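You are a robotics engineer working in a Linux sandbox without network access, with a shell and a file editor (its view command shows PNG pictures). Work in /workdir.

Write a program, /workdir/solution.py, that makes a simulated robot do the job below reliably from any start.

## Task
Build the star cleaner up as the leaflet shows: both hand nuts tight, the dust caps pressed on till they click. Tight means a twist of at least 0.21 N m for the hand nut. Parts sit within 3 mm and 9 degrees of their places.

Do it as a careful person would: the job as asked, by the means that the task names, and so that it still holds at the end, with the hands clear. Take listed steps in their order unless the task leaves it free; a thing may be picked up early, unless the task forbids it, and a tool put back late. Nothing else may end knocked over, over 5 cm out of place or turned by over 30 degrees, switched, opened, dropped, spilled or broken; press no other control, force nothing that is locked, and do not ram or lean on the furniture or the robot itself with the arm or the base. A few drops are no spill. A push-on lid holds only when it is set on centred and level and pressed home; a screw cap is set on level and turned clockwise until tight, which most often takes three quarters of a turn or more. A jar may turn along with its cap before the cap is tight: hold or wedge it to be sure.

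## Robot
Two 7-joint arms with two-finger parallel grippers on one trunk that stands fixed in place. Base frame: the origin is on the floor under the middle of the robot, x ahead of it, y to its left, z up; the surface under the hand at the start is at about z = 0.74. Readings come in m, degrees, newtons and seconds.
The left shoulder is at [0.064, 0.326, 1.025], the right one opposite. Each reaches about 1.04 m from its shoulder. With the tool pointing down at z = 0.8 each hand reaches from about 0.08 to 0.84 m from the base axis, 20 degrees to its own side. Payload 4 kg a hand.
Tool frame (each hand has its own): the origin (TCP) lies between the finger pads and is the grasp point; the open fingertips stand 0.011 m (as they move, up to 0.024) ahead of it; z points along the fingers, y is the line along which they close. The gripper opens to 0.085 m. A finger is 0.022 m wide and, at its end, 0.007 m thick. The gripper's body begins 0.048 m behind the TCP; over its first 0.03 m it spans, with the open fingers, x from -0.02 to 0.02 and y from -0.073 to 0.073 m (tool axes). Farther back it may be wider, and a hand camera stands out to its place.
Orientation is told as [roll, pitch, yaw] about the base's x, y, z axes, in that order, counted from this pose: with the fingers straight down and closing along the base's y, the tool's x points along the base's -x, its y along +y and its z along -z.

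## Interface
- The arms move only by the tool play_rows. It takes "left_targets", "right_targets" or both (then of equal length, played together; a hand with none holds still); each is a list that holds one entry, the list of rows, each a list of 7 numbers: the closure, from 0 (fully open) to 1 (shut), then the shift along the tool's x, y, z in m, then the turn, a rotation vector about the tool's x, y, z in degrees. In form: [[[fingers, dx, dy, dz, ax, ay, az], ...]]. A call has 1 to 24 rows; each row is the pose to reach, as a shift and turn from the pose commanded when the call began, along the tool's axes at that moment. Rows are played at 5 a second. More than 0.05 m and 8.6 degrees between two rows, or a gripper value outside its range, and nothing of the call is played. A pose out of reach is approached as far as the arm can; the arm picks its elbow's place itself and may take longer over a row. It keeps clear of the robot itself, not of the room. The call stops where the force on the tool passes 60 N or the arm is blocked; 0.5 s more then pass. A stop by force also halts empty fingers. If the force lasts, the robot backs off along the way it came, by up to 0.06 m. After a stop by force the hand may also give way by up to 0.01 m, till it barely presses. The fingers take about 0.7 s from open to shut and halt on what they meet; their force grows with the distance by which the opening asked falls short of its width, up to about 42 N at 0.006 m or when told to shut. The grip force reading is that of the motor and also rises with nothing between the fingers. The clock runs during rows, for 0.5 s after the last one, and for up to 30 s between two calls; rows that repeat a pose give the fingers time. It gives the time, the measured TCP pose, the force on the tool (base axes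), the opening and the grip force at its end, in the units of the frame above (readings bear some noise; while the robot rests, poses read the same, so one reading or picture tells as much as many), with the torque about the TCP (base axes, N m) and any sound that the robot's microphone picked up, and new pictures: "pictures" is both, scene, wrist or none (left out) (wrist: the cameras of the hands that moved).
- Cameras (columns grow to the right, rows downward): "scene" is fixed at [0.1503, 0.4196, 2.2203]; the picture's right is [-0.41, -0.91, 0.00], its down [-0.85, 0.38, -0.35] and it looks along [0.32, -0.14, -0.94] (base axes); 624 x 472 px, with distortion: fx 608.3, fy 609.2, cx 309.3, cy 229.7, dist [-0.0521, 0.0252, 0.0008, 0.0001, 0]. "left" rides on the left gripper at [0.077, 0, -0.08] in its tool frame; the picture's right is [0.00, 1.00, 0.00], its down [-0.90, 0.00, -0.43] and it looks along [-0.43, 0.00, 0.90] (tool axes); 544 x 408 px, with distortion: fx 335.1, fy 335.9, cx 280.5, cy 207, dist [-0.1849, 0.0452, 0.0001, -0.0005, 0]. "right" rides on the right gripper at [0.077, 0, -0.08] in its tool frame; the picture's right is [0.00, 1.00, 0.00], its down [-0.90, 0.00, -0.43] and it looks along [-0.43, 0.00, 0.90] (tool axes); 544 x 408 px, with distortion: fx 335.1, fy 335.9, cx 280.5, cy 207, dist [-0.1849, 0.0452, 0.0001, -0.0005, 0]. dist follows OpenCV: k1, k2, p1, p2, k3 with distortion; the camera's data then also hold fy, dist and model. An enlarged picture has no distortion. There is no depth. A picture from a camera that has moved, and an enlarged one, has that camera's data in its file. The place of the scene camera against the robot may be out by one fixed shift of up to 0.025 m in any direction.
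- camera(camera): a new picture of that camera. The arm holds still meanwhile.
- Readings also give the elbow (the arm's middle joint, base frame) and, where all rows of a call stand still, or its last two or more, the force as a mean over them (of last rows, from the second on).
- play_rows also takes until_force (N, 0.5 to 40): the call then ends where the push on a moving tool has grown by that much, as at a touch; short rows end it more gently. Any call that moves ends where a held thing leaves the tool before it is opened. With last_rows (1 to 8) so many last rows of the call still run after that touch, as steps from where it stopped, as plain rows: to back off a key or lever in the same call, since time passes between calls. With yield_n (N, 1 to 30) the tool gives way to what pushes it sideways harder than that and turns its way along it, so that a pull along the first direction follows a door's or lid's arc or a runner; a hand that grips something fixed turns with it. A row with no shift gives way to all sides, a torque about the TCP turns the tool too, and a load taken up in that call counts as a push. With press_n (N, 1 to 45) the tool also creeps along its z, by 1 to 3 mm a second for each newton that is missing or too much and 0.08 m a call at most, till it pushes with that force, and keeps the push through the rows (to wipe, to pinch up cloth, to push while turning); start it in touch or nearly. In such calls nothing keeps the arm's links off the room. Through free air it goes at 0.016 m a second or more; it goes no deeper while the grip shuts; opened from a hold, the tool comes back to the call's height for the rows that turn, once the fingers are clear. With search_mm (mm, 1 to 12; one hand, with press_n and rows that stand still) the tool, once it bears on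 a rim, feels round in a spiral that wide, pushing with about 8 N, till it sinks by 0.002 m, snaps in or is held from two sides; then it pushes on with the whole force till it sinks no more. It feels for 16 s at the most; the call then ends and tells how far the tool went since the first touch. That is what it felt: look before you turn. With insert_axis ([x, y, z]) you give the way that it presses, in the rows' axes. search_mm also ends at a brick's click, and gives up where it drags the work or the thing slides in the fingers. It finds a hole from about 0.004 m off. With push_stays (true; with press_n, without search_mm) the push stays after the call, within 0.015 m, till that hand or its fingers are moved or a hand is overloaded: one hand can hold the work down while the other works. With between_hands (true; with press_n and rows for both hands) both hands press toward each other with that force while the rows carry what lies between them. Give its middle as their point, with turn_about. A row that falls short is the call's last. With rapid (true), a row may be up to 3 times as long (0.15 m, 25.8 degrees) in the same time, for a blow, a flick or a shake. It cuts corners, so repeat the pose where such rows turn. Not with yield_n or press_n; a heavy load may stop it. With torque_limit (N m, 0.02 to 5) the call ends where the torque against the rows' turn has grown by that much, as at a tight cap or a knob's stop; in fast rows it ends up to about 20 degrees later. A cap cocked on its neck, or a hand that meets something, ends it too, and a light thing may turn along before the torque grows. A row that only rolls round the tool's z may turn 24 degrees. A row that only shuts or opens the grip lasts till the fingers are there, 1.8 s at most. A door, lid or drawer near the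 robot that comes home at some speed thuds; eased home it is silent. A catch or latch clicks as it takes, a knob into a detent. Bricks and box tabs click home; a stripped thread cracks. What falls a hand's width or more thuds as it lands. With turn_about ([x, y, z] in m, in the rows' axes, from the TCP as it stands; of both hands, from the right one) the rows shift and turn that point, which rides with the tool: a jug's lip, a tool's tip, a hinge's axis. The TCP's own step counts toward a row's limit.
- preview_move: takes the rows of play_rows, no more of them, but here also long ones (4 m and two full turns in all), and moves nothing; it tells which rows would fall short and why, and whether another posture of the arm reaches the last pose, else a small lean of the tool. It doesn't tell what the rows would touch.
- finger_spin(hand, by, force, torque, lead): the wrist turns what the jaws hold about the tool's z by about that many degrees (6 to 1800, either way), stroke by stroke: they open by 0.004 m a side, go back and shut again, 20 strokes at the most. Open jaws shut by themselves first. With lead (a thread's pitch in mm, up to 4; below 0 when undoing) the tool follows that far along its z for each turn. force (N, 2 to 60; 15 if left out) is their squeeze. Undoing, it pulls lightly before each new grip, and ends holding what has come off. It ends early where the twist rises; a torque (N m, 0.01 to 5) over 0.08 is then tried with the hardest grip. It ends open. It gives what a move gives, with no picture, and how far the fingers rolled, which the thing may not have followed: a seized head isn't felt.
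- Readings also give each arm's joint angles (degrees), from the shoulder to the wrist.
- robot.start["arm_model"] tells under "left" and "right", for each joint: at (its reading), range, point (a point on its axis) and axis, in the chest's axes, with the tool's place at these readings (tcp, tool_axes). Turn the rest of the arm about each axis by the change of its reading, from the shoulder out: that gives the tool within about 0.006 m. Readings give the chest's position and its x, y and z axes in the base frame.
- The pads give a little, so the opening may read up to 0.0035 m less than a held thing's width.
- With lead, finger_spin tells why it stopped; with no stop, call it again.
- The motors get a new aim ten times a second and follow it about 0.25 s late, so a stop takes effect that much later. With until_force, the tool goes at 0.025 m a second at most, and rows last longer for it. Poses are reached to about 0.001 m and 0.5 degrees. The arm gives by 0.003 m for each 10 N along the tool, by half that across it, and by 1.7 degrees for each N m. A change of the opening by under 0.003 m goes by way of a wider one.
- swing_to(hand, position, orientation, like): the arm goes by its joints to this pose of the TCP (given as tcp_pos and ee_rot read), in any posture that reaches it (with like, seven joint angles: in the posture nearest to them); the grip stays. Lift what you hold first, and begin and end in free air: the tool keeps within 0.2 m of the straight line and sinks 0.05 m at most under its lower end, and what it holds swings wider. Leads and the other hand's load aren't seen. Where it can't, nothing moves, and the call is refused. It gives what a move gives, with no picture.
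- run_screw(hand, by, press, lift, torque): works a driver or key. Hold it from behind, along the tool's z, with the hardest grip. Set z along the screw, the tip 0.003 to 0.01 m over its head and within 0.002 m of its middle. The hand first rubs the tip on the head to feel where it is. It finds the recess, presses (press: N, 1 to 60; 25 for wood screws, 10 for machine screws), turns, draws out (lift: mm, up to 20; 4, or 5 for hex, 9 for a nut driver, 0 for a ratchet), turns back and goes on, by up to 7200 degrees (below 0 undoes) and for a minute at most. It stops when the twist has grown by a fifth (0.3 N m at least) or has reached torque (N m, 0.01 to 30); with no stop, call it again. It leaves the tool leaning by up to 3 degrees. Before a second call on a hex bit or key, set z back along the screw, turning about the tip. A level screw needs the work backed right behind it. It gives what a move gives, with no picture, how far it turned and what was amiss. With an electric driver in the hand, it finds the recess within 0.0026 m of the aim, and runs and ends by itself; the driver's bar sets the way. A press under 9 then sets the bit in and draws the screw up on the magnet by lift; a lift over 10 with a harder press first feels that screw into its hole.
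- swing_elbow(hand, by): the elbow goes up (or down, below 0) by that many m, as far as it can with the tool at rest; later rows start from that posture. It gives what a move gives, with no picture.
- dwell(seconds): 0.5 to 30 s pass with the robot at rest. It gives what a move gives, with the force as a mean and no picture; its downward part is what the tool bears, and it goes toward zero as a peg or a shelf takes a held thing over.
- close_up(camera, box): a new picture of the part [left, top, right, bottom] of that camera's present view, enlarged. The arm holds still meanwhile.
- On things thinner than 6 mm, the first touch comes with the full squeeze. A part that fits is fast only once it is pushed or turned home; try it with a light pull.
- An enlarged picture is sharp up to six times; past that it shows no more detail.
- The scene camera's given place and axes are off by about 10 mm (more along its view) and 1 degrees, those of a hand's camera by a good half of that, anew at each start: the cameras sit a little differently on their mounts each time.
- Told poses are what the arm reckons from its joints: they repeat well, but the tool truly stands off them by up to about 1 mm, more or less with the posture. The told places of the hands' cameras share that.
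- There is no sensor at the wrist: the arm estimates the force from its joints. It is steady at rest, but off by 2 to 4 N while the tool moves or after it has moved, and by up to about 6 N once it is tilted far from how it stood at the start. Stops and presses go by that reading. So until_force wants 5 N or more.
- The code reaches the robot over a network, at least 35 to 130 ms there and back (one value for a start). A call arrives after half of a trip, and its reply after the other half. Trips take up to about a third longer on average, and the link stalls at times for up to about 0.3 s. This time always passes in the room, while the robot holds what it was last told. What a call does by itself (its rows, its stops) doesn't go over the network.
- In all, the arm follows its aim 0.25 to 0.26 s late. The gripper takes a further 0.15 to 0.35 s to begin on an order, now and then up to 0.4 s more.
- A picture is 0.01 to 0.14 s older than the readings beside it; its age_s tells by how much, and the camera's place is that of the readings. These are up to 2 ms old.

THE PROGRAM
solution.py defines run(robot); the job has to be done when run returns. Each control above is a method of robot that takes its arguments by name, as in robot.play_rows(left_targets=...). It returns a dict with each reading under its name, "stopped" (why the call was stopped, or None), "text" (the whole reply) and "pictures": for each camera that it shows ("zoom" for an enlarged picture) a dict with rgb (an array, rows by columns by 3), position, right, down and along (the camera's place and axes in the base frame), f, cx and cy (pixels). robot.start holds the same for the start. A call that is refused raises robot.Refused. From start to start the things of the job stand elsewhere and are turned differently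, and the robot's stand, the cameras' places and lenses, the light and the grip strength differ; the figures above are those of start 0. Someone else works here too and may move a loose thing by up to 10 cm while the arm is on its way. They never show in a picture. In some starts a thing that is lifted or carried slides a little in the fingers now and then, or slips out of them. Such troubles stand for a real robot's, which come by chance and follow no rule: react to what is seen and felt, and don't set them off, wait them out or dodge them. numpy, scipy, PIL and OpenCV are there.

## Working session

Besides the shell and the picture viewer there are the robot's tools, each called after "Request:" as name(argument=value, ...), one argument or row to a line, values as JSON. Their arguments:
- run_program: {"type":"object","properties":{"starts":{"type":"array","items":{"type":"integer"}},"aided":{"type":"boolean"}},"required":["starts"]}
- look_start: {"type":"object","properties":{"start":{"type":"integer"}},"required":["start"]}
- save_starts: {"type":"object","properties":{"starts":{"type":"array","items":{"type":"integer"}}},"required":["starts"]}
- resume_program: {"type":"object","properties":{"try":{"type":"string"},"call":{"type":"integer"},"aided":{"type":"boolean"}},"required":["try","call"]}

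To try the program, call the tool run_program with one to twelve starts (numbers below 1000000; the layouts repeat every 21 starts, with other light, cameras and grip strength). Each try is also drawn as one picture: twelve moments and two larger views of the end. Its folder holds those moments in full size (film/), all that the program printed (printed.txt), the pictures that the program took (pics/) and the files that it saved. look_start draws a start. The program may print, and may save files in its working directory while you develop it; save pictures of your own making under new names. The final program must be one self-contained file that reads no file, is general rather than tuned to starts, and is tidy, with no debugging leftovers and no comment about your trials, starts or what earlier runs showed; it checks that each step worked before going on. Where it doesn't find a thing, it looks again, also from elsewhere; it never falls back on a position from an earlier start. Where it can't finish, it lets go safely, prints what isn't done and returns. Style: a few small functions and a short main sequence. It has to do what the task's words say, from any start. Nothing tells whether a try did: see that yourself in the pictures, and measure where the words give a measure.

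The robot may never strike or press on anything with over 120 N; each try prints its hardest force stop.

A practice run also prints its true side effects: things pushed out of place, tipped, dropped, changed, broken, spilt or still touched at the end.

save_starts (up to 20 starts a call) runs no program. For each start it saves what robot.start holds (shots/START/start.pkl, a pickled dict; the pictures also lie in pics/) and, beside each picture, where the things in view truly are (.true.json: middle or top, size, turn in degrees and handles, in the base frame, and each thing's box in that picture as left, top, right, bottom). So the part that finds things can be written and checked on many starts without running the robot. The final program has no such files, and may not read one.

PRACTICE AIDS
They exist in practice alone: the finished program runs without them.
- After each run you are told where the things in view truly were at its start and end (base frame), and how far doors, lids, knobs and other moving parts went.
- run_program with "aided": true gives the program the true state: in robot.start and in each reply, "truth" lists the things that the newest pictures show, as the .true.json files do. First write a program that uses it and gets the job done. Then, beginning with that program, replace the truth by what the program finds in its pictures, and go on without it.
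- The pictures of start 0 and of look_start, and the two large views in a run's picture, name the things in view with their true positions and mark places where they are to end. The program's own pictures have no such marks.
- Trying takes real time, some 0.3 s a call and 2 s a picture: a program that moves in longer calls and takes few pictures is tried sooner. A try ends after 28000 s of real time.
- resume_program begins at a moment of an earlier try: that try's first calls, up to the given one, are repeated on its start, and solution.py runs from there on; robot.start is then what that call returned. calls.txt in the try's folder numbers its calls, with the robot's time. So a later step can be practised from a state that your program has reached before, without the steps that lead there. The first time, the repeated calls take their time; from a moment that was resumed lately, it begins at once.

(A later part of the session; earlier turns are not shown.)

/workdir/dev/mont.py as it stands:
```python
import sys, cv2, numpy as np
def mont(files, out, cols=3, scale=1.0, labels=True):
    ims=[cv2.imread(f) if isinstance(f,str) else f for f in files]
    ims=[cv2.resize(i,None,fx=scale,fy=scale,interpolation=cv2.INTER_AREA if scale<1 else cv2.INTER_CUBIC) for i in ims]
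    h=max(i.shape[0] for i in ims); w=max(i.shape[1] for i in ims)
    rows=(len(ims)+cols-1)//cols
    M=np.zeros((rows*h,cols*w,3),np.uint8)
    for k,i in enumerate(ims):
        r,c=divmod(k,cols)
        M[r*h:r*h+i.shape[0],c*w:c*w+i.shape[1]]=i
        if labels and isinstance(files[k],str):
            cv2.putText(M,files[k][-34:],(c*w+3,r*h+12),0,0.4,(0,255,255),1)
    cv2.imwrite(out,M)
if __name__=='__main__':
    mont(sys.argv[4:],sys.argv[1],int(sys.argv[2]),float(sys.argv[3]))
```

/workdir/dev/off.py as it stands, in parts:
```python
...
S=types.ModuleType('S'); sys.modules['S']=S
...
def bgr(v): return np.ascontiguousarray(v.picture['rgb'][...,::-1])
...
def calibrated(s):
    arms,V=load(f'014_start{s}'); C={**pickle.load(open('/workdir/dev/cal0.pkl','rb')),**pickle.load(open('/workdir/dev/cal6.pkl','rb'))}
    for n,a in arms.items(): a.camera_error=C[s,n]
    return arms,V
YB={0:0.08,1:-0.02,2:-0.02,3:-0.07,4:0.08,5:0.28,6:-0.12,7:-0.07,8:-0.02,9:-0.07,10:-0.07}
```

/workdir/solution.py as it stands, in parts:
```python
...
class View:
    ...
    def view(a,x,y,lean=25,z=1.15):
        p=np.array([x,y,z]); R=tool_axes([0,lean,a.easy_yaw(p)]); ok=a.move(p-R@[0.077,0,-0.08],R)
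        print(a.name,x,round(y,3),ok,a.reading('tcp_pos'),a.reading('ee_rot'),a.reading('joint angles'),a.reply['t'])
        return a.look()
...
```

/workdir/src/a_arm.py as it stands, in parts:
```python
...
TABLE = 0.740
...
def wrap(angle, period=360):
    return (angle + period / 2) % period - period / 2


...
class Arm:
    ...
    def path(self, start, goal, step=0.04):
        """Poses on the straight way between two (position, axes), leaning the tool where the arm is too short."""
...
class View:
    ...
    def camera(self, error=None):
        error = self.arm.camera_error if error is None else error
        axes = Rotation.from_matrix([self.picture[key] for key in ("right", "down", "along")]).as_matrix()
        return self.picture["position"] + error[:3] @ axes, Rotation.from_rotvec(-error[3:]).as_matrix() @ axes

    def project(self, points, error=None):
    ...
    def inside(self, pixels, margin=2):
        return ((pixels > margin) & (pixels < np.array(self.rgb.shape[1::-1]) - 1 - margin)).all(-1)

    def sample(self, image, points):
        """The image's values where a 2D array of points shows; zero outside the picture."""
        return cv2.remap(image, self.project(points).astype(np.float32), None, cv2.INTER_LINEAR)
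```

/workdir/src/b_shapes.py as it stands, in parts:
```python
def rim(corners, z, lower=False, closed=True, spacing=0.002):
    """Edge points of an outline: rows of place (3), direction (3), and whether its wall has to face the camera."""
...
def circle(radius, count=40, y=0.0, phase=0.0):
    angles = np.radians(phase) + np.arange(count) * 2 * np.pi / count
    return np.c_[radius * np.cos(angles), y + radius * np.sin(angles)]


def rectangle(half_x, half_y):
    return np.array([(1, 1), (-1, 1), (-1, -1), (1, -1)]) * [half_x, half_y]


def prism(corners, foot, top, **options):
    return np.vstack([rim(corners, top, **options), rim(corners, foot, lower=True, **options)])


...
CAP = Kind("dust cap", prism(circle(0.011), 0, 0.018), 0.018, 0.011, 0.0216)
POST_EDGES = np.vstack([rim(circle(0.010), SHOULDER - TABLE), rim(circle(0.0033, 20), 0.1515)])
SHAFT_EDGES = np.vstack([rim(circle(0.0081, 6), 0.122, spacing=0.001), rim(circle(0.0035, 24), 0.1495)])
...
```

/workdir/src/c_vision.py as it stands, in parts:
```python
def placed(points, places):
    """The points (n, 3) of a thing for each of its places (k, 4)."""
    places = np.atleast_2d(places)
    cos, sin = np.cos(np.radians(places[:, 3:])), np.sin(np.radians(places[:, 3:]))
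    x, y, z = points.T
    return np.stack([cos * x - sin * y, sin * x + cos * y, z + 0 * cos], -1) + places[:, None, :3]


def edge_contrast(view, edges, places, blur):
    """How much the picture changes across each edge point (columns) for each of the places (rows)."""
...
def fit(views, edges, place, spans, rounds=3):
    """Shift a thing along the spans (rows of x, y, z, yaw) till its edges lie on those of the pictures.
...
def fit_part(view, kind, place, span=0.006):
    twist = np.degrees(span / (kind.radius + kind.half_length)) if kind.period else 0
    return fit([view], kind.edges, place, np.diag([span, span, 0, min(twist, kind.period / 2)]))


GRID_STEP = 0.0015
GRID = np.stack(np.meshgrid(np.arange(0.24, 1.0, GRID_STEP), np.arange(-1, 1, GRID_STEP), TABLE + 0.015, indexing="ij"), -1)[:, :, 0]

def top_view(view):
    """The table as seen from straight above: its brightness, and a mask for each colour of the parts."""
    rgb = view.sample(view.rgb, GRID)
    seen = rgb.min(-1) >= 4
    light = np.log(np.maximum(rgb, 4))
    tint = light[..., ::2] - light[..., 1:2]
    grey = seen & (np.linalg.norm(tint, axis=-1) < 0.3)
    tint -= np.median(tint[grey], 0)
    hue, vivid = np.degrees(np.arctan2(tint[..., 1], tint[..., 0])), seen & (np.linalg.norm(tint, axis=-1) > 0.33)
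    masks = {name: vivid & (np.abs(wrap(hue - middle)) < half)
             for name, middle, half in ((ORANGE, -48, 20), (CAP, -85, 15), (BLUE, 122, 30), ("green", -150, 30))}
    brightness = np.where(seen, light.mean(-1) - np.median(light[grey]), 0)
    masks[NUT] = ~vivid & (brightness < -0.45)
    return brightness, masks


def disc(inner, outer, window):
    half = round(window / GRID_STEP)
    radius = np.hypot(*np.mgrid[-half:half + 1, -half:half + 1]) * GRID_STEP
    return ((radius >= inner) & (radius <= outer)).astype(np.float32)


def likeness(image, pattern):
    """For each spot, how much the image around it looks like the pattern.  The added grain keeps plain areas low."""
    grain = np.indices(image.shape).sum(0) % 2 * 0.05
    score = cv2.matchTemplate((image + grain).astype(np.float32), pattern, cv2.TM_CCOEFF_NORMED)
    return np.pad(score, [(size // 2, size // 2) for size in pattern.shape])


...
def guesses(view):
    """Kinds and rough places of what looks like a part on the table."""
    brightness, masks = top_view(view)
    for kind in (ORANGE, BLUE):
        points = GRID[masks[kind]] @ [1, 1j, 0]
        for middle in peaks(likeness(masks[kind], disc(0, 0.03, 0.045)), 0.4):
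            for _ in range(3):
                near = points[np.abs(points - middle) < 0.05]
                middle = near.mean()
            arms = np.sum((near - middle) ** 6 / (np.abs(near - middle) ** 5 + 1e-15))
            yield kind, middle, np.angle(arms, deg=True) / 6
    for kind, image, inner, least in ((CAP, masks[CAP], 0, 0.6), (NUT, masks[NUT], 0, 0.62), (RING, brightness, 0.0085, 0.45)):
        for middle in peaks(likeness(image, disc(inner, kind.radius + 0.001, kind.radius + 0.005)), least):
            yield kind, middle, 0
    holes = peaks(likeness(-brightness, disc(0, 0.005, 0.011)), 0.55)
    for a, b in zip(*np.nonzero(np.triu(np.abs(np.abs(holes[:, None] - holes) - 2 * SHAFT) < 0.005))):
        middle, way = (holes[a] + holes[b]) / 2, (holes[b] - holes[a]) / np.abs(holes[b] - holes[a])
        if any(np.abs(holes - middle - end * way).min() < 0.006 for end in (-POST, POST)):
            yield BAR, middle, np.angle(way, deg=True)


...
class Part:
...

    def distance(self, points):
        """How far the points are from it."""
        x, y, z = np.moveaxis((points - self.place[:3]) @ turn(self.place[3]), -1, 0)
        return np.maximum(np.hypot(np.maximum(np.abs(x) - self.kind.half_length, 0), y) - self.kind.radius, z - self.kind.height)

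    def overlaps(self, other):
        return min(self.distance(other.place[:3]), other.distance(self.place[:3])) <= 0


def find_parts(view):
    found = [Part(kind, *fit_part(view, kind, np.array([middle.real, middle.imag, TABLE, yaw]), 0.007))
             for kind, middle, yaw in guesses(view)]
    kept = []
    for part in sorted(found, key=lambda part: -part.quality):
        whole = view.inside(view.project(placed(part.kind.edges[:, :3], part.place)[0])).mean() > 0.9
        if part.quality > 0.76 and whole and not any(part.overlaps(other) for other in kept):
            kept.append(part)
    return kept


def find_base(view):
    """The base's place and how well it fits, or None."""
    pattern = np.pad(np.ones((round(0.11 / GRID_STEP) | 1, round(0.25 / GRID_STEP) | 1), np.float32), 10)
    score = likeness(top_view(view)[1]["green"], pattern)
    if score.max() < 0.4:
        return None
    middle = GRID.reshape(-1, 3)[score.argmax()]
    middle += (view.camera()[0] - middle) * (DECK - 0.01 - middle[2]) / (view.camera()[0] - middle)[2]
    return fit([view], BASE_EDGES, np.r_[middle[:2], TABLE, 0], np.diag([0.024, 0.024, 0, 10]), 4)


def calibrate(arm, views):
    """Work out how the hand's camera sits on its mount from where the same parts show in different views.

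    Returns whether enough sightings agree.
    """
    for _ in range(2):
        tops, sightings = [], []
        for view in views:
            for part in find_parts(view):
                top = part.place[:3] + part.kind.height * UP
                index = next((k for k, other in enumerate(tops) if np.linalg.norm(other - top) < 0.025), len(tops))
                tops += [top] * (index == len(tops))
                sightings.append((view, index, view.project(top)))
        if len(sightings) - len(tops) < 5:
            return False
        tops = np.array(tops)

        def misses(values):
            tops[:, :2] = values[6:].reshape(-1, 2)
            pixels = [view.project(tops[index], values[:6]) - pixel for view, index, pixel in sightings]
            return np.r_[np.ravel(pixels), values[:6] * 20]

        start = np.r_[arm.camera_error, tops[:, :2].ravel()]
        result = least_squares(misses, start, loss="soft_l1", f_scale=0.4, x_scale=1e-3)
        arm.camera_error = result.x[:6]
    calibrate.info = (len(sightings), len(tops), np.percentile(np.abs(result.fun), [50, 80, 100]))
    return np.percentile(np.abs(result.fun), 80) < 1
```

```bash
cd /workdir; python3 - <<'E'
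import re
p='src/b_shapes.py'; s=open(p).read()
i=s.index('POST_EDGES =')
s=s[:i]+'''POST_EDGES = np.vstack([rim(circle(0.0087), 0.1257), rim(circle(0.003, 20), 0.1512)])
SHAFT_EDGES = np.vstack([rim(circle(0.0081, 6), 0.122, spacing=0.001), rim(circle(0.0036, 24), 0.1493)])
UPRIGHT_EDGES = np.vstack([edges + [0, side * y, 0, 0, 0, 0, 0]
                           for edges, y in ((POST_EDGES, POST), (SHAFT_EDGES, SHAFT)) for side in (1, -1)])
BASE_EDGES = np.vstack([prism(rectangle(0.05, 0.12), 0.004, 0.038, spacing=0.006), UPRIGHT_EDGES])
LEAFLET_SIZE = np.array([0.144, 0.21, 0.26])        # it leans back: its depth, half its width, its height
LEAFLET_EDGES = rim(rectangle(*LEAFLET_SIZE[:2]).clip([0, -1]), np.array([1, 0, 0, 1]) * LEAFLET_SIZE[2] + 0.002,
                    closed=False, spacing=0.005)
'''
open(p,'w').write(s)
p='src/c_vision.py'; s=open(p).read()
s=s.replace('''def find_parts(view):
    found = [Part(kind, *fit_part(view, kind, np.array([middle.real, middle.imag, TABLE, yaw]), 0.007))
             for kind, middle, yaw in guesses(view)]
    kept = []
    for part in sorted(found, key=lambda part: -part.quality):
        whole = view.inside(view.project(placed(part.kind.edges[:, :3], part.place)[0])).mean() > 0.9
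        if part.quality > 0.76 and whole and not any(part.overlaps(other) for other in kept):
            kept.append(part)
    return kept
''','''def find_parts(view, known=()):
    """The parts on the table that the view shows.  The known ones are looked for where they were, too."""
    tries = [Part(kind, np.array([middle.real, middle.imag, TABLE, yaw])) for kind, middle, yaw in guesses(view)]
    found = [Part(part.kind, *fit_part(view, part.kind, part.place, 0.007))
             for part in tries + list(known) if view.inside(view.project(part.outline())).mean() > 0.8]
    kept = []
    for part in sorted(found, key=lambda part: -part.quality):
        if part.quality > 0.76 and not any(part.overlaps(other) for other in kept):
            kept.append(part)
    return kept
''')
s=s.replace('''    def distance(self, points):
        """How far the points are from it."""''','''    def outline(self):
        return placed(self.kind.edges[::5, :3], self.place)[0]

    def distance(self, points):
        """How far the points are from it."""''')
s=s.replace('''def calibrate(arm, views):''','''def find_leaflet(view, base):
    """The place of the leaflet that stands behind the base."""
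    fits = [fit([view], LEAFLET_EDGES, base + [ahead, aside, 0, 0], np.diag([0.016, 0.02, 0, 7]))
            for ahead in (0.125, 0.145, 0.165) for aside in np.linspace(-0.075, 0.075, 7)]
    return max((place for place, _ in fits), key=lambda place: edge_contrast(view, LEAFLET_EDGES, [place], 0.002).mean())


def calibrate(arm, views):''')
s=s.replace("    calibrate.info = (len(sightings), len(tops), np.percentile(np.abs(result.fun), [50, 80, 100]))\n","")
open(p,'w').write(s)
E
cat > dev/t10.py <<'E'
import sys,time; sys.path.insert(0,'dev')
from off import *
ims=[]
for s in range(11):
    arms,V=calibrated(s)
    vs=[v for v in V if v.tool[0][2]>1 and v.tool[0][0]>0.6]
    for v in sorted(vs,key=lambda v:abs(v.tool[0][1]-YB[s]))[:2]:
        t=time.time(); p=S.find_leaflet(v,np.array([0.6745,YB[s],0.74,0])); print(s,p,round(time.time()-t,1),S.find_base(v))
E
python3 dev/t10.py
```

```text
0 [ 0.8235  0.1067  0.74   -1.1667] 1.2 (array([0.6739, 0.0792, 0.74  , 0.    ]), np.float64(0.8253968253968254))
0 [ 0.8248  0.1083  0.74   -1.3611] 1.0 None
1 [ 0.8319 -0.0189  0.74    0.1944] 1.1 (array([ 0.6731, -0.0181,  0.74  , -0.0926]), np.float64(0.8359788359788359))
1 [ 0.8324 -0.0228  0.74   -0.1944] 1.1 None
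2 [ 0.8288 -0.0206  0.74   -0.3889] 1.1 (array([ 0.6745, -0.0187,  0.74  , -0.0926]), np.float64(0.8174603174603174))
2 [ 0.8275 -0.0211  0.74   -0.3889] 1.1 None
3 [ 0.8208 -0.1     0.74   -1.1667] 1.1 None
3 [ 0.8217 -0.1017  0.74   -1.1667] 1.1 (array([ 0.6756, -0.0712,  0.74  , -0.1852]), np.float64(0.830379746835443))
4 [0.8128 0.0633 0.74   2.7222] 1.1 (array([ 0.6718,  0.0817,  0.74  , -0.0926]), np.float64(0.798941798941799))
4 [0.8142 0.0622 0.74   2.5278] 1.1 None
5 [ 0.8284  0.24    0.74   -0.9722] 1.1 (array([ 0.6748,  0.2802,  0.74  , -0.0926]), np.float64(0.7380952380952381))
5 [ 0.8288  0.2406  0.74   -0.9722] 1.1 None
6 [ 0.8284 -0.16    0.74    1.9444] 1.1 None
6 [ 0.8284 -0.1617  0.74    2.1389] 1.1 (array([ 0.6731, -0.1196,  0.74  ,  0.    ]), np.float64(0.8328981723237598))
7 [ 0.8204 -0.0689  0.74    1.1667] 1.1 None
7 [ 0.8204 -0.07    0.74    1.1667] 1.1 (array([ 0.6744, -0.0698,  0.74  ,  0.    ]), np.float64(0.8429752066115702))
8 [0.8164 0.0583 0.74   1.5556] 1.2 None
8 [0.8168 0.0578 0.74   1.5556] 1.1 (array([ 0.6751, -0.0208,  0.74  , -0.1852]), np.float64(0.7701492537313432))
9 [ 0.8164 -0.1017  0.74   -0.7778] 1.2 None
9 [ 0.8151 -0.1033  0.74   -0.5833] 1.1 (array([ 0.6734, -0.0711,  0.74  ,  0.    ]), np.float64(0.8))
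10 [ 0.8062 -0.0133  0.74   -5.0556] 1.2 None
10 [ 0.8213 -0.0172  0.74   -3.8889] 1.1 (array([ 0.6741, -0.0707,  0.74  , -0.1852]), np.float64(0.8133333333333334))
```

```bash
cd /workdir; cat > dev/t10.py <<'E'
import sys,time; sys.path.insert(0,'dev')
from off import *
ims=[]
for s in (0,3,9):
    arms,V=calibrated(s)
    vs=[v for v in V if v.tool[0][2]>1 and v.tool[0][0]>0.6]
    for v in sorted(vs,key=lambda v:abs(v.tool[0][1]-YB[s]))[:2]:
        m=S.top_view(v)[1]['green']; print(s,v.arm.name,m.sum())
        rgb=v.sample(v.rgb,S.GRID); i,j=int((0.66-0.24)/0.0015),int((YB[s]+1)/0.0015)
        print(rgb[i,j],rgb[i-80,j])
        ims.append(bgr(v)); ims.append(cv2.cvtColor((m[::-1,::-1][:408,400:944]*255).astype('u1'),cv2.COLOR_GRAY2BGR))
mont(ims,'dev/m1.png',4,0.6)
E
python3 dev/t10.py
```

```text
0 right 6171
[75.1172 94.1992 76.9688] [153.8477 152.0352 137.959 ]
0 left 4253
[63.6992 86.002  69.418 ] [40.0898 35.667  33.0566]
3 left 4444
[ 82.6816 100.6816  89.0254] [143.3955 143.6592 134.6592]
3 right 7621
[59.7754 72.2793 62.0938] [71.2051 70.8105 65.8359]
9 left 3118
[100.6787 115.085   92.7012] [53.7227 48.5625 42.9375]
9 right 6731
[50.8203 73.5078 54.2871] [46.1211 43.2188 38.0273]
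```

View /workdir/dev/m1.png

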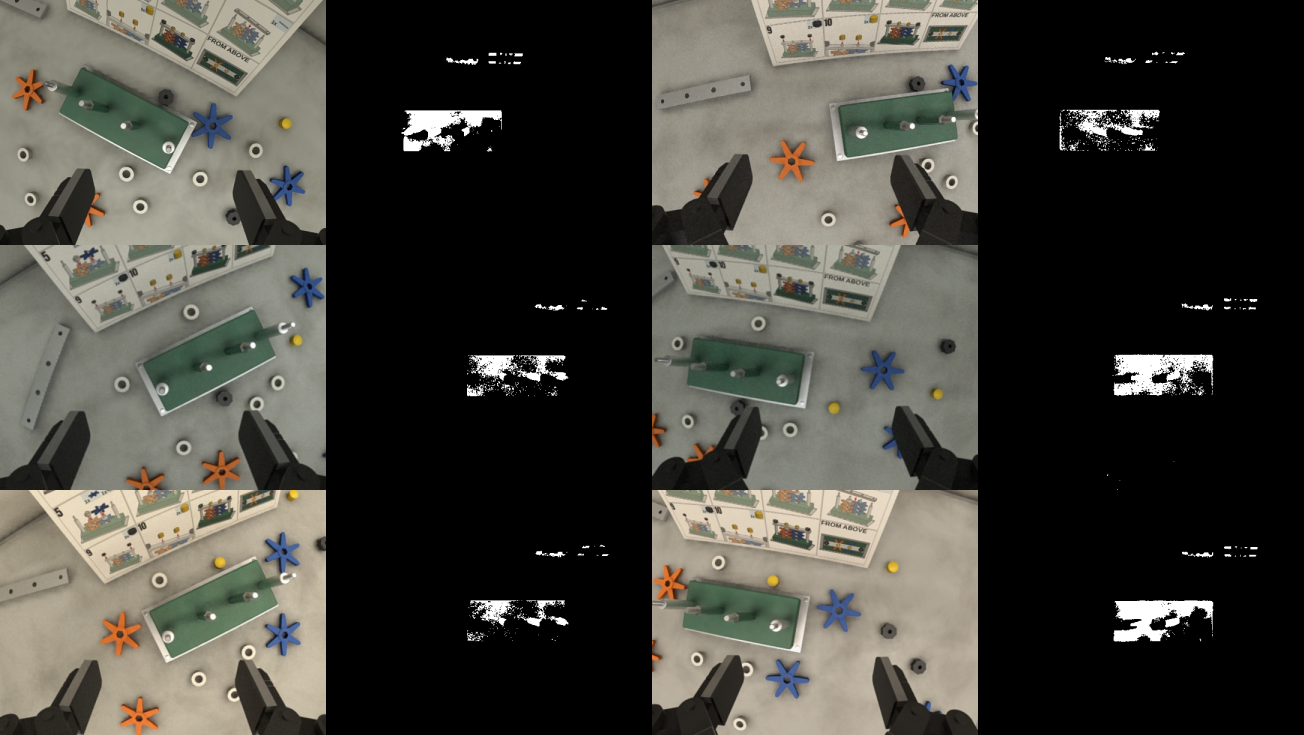

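```bash
cd /workdir; python3 - <<'E'
p='src/c_vision.py'; s=open(p).read()
i=s.index('def top_view'); j=s.index('def disc')
s=s[:i]+'''def top_view(view):
    """The table as seen from straight above: brightness and tint (red and blue against green), both 0 on the bare top."""
    rgb = view.sample(view.rgb, GRID)
    seen = rgb.min(-1) >= 4
    light = np.log(np.maximum(rgb, 4))
    tint = light[..., ::2] - light[..., 1:2]
    grey = seen & (np.linalg.norm(tint, axis=-1) < 0.3)
    return (light.mean(-1) - np.median(light[grey])) * seen, (tint - np.median(tint[grey], 0)) * seen[..., None]


'''+s[j:]
s=s.replace('''    brightness, masks = top_view(view)
''','''    brightness, tint = top_view(view)
    hue, vivid = np.degrees(np.arctan2(tint[..., 1], tint[..., 0])), np.linalg.norm(tint, axis=-1) > 0.33
    masks = {kind: vivid & (np.abs(wrap(hue - middle)) < half)
             for kind, middle, half in ((ORANGE, -48, 20), (CAP, -85, 15), (BLUE, 122, 30))}
    masks[NUT] = ~vivid & (brightness < -0.45)
''')
i=s.index('def find_base'); j=s.index('def calibrate')
s=s[:i]+'''def find_base(view):
    """The most likely place of the green base, and how well it fits there."""
    pattern = np.pad(np.ones((round(0.11 / GRID_STEP) | 1, round(0.25 / GRID_STEP) | 1), np.float32), 12)
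    score = likeness(np.clip(-top_view(view)[1].max(-1), 0, 0.1) * 10, pattern)
    middle = GRID.reshape(-1, 3)[score.argmax()]
    sight = view.camera()[0] - middle
    middle += sight * (DECK - 0.005 - middle[2]) / sight[2]
    place, quality = fit([view], BASE_EDGES, np.r_[middle[:2], TABLE, 0], np.diag([0.024, 0.024, 0, 10]), 4)
    return place, quality * (score.max() > 0.5)


def find_leaflet(views, base):
    """The place of the leaflet, which stands behind the base."""
    fits = [fit(views, LEAFLET_EDGES, base + [ahead, aside, 0, 0], np.diag([0.016, 0.02, 0, 7]))
            for ahead in (0.125, 0.145, 0.165) for aside in np.linspace(-0.12, 0.12, 9)]
    return max(fits, key=lambda found: found[1] - found[0][0])[0]


'''+s[j:]
open(p,'w').write(s)
E
cat > dev/t10.py <<'E'
import sys,time; sys.path.insert(0,'dev')
from off import *
ims=[]
for s in range(11):
    arms,V=calibrated(s)
    vs=[v for v in V if v.tool[0][2]>1 and v.tool[0][0]>0.6]
    vs=sorted(vs,key=lambda v:abs(v.tool[0][1]-YB[s]))
    t=time.time(); p=S.find_leaflet(vs[:2],np.array([0.6745,YB[s],0.74,0])); print(s,p,round(time.time()-t,1))
    for a in arms.values(): a.camera_error*=0
    print('   ',[(round(v.tool[0][1]-YB[s],2),round(1000*np.hypot(p[0]-.6745,p[1]-YB[s])),round(q,2)) for v in vs for p,q in [S.find_base(v)]])
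E
python3 dev/t10.py | sed 's/np.float64//g'
```

```text
0 [ 0.8239  0.1067  0.74   -1.1667] 2.8
    [((-0.1), 5, (0.78)), ((0.16), 4, (0.86)), ((-0.33), 66, (0.52)), ((0.39), 708, (0.0))]
1 [ 0.8324 -0.0211  0.74    0.1944] 2.5
    [((-0.08), 4, (0.79)), ((0.18), 7, (0.7)), ((-0.31), 66, (0.49)), ((0.41), 701, (0.0))]
2 [ 0.8284 -0.0211  0.74   -0.1944] 2.3
    [((-0.07), 5, (0.79)), ((0.19), 6, (0.77)), ((-0.3), 66, (0.48)), ((0.42), 714, (0.0))]
3 [ 0.8213 -0.1006  0.74   -1.1667] 2.6
    [((0.1), 3, (0.8)), ((-0.16), 9, (0.56)), ((0.33), 84, (0.4)), ((-0.39), 100, (0.0))]
4 [0.8133 0.0628 0.74   2.7222] 2.5
    [((-0.11), 7, (0.76)), ((0.16), 7, (0.84)), ((-0.33), 88, (0.4)), ((0.38), 702, (0.0))]
5 [ 0.8284  0.2406  0.74   -0.9722] 2.5
    [((-0.11), 4, (0.63)), ((0.12), 10, (0.67)), ((0.35), 71, (0.0)), ((-0.37), 56, (0.39))]
6 [ 0.8284 -0.1611  0.74    2.1389] 2.5
    [((0.07), 4, (0.67)), ((-0.15), 2, (0.78)), ((0.34), 53, (0.0)), ((-0.38), 109, (0.4))]
7 [ 0.8204 -0.0694  0.74    1.1667] 2.4
    [((0.1), 3, (0.84)), ((-0.16), 7, (0.86)), ((0.33), 3, (0.96)), ((-0.39), 109, (0.0))]
8 [0.8164 0.0578 0.74   1.5556] 2.5
    [((0.07), 3, (0.85)), ((-0.19), 4, (0.77)), ((0.3), 66, (0.54)), ((-0.42), 129, (0.0))]
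9 [ 0.8159 -0.1022  0.74   -0.7778] 2.6
    [((0.1), 7, (0.78)), ((-0.16), 5, (0.56)), ((0.33), 87, (0.0)), ((-0.39), 106, (0.0))]
10 [ 0.8062 -0.0144  0.74   -5.0556] 2.5
    [((0.1), 6, (0.51)), ((-0.16), 5, (0.8)), ((0.33), 64, (0.0)), ((-0.39), 93, (0.0))]
```

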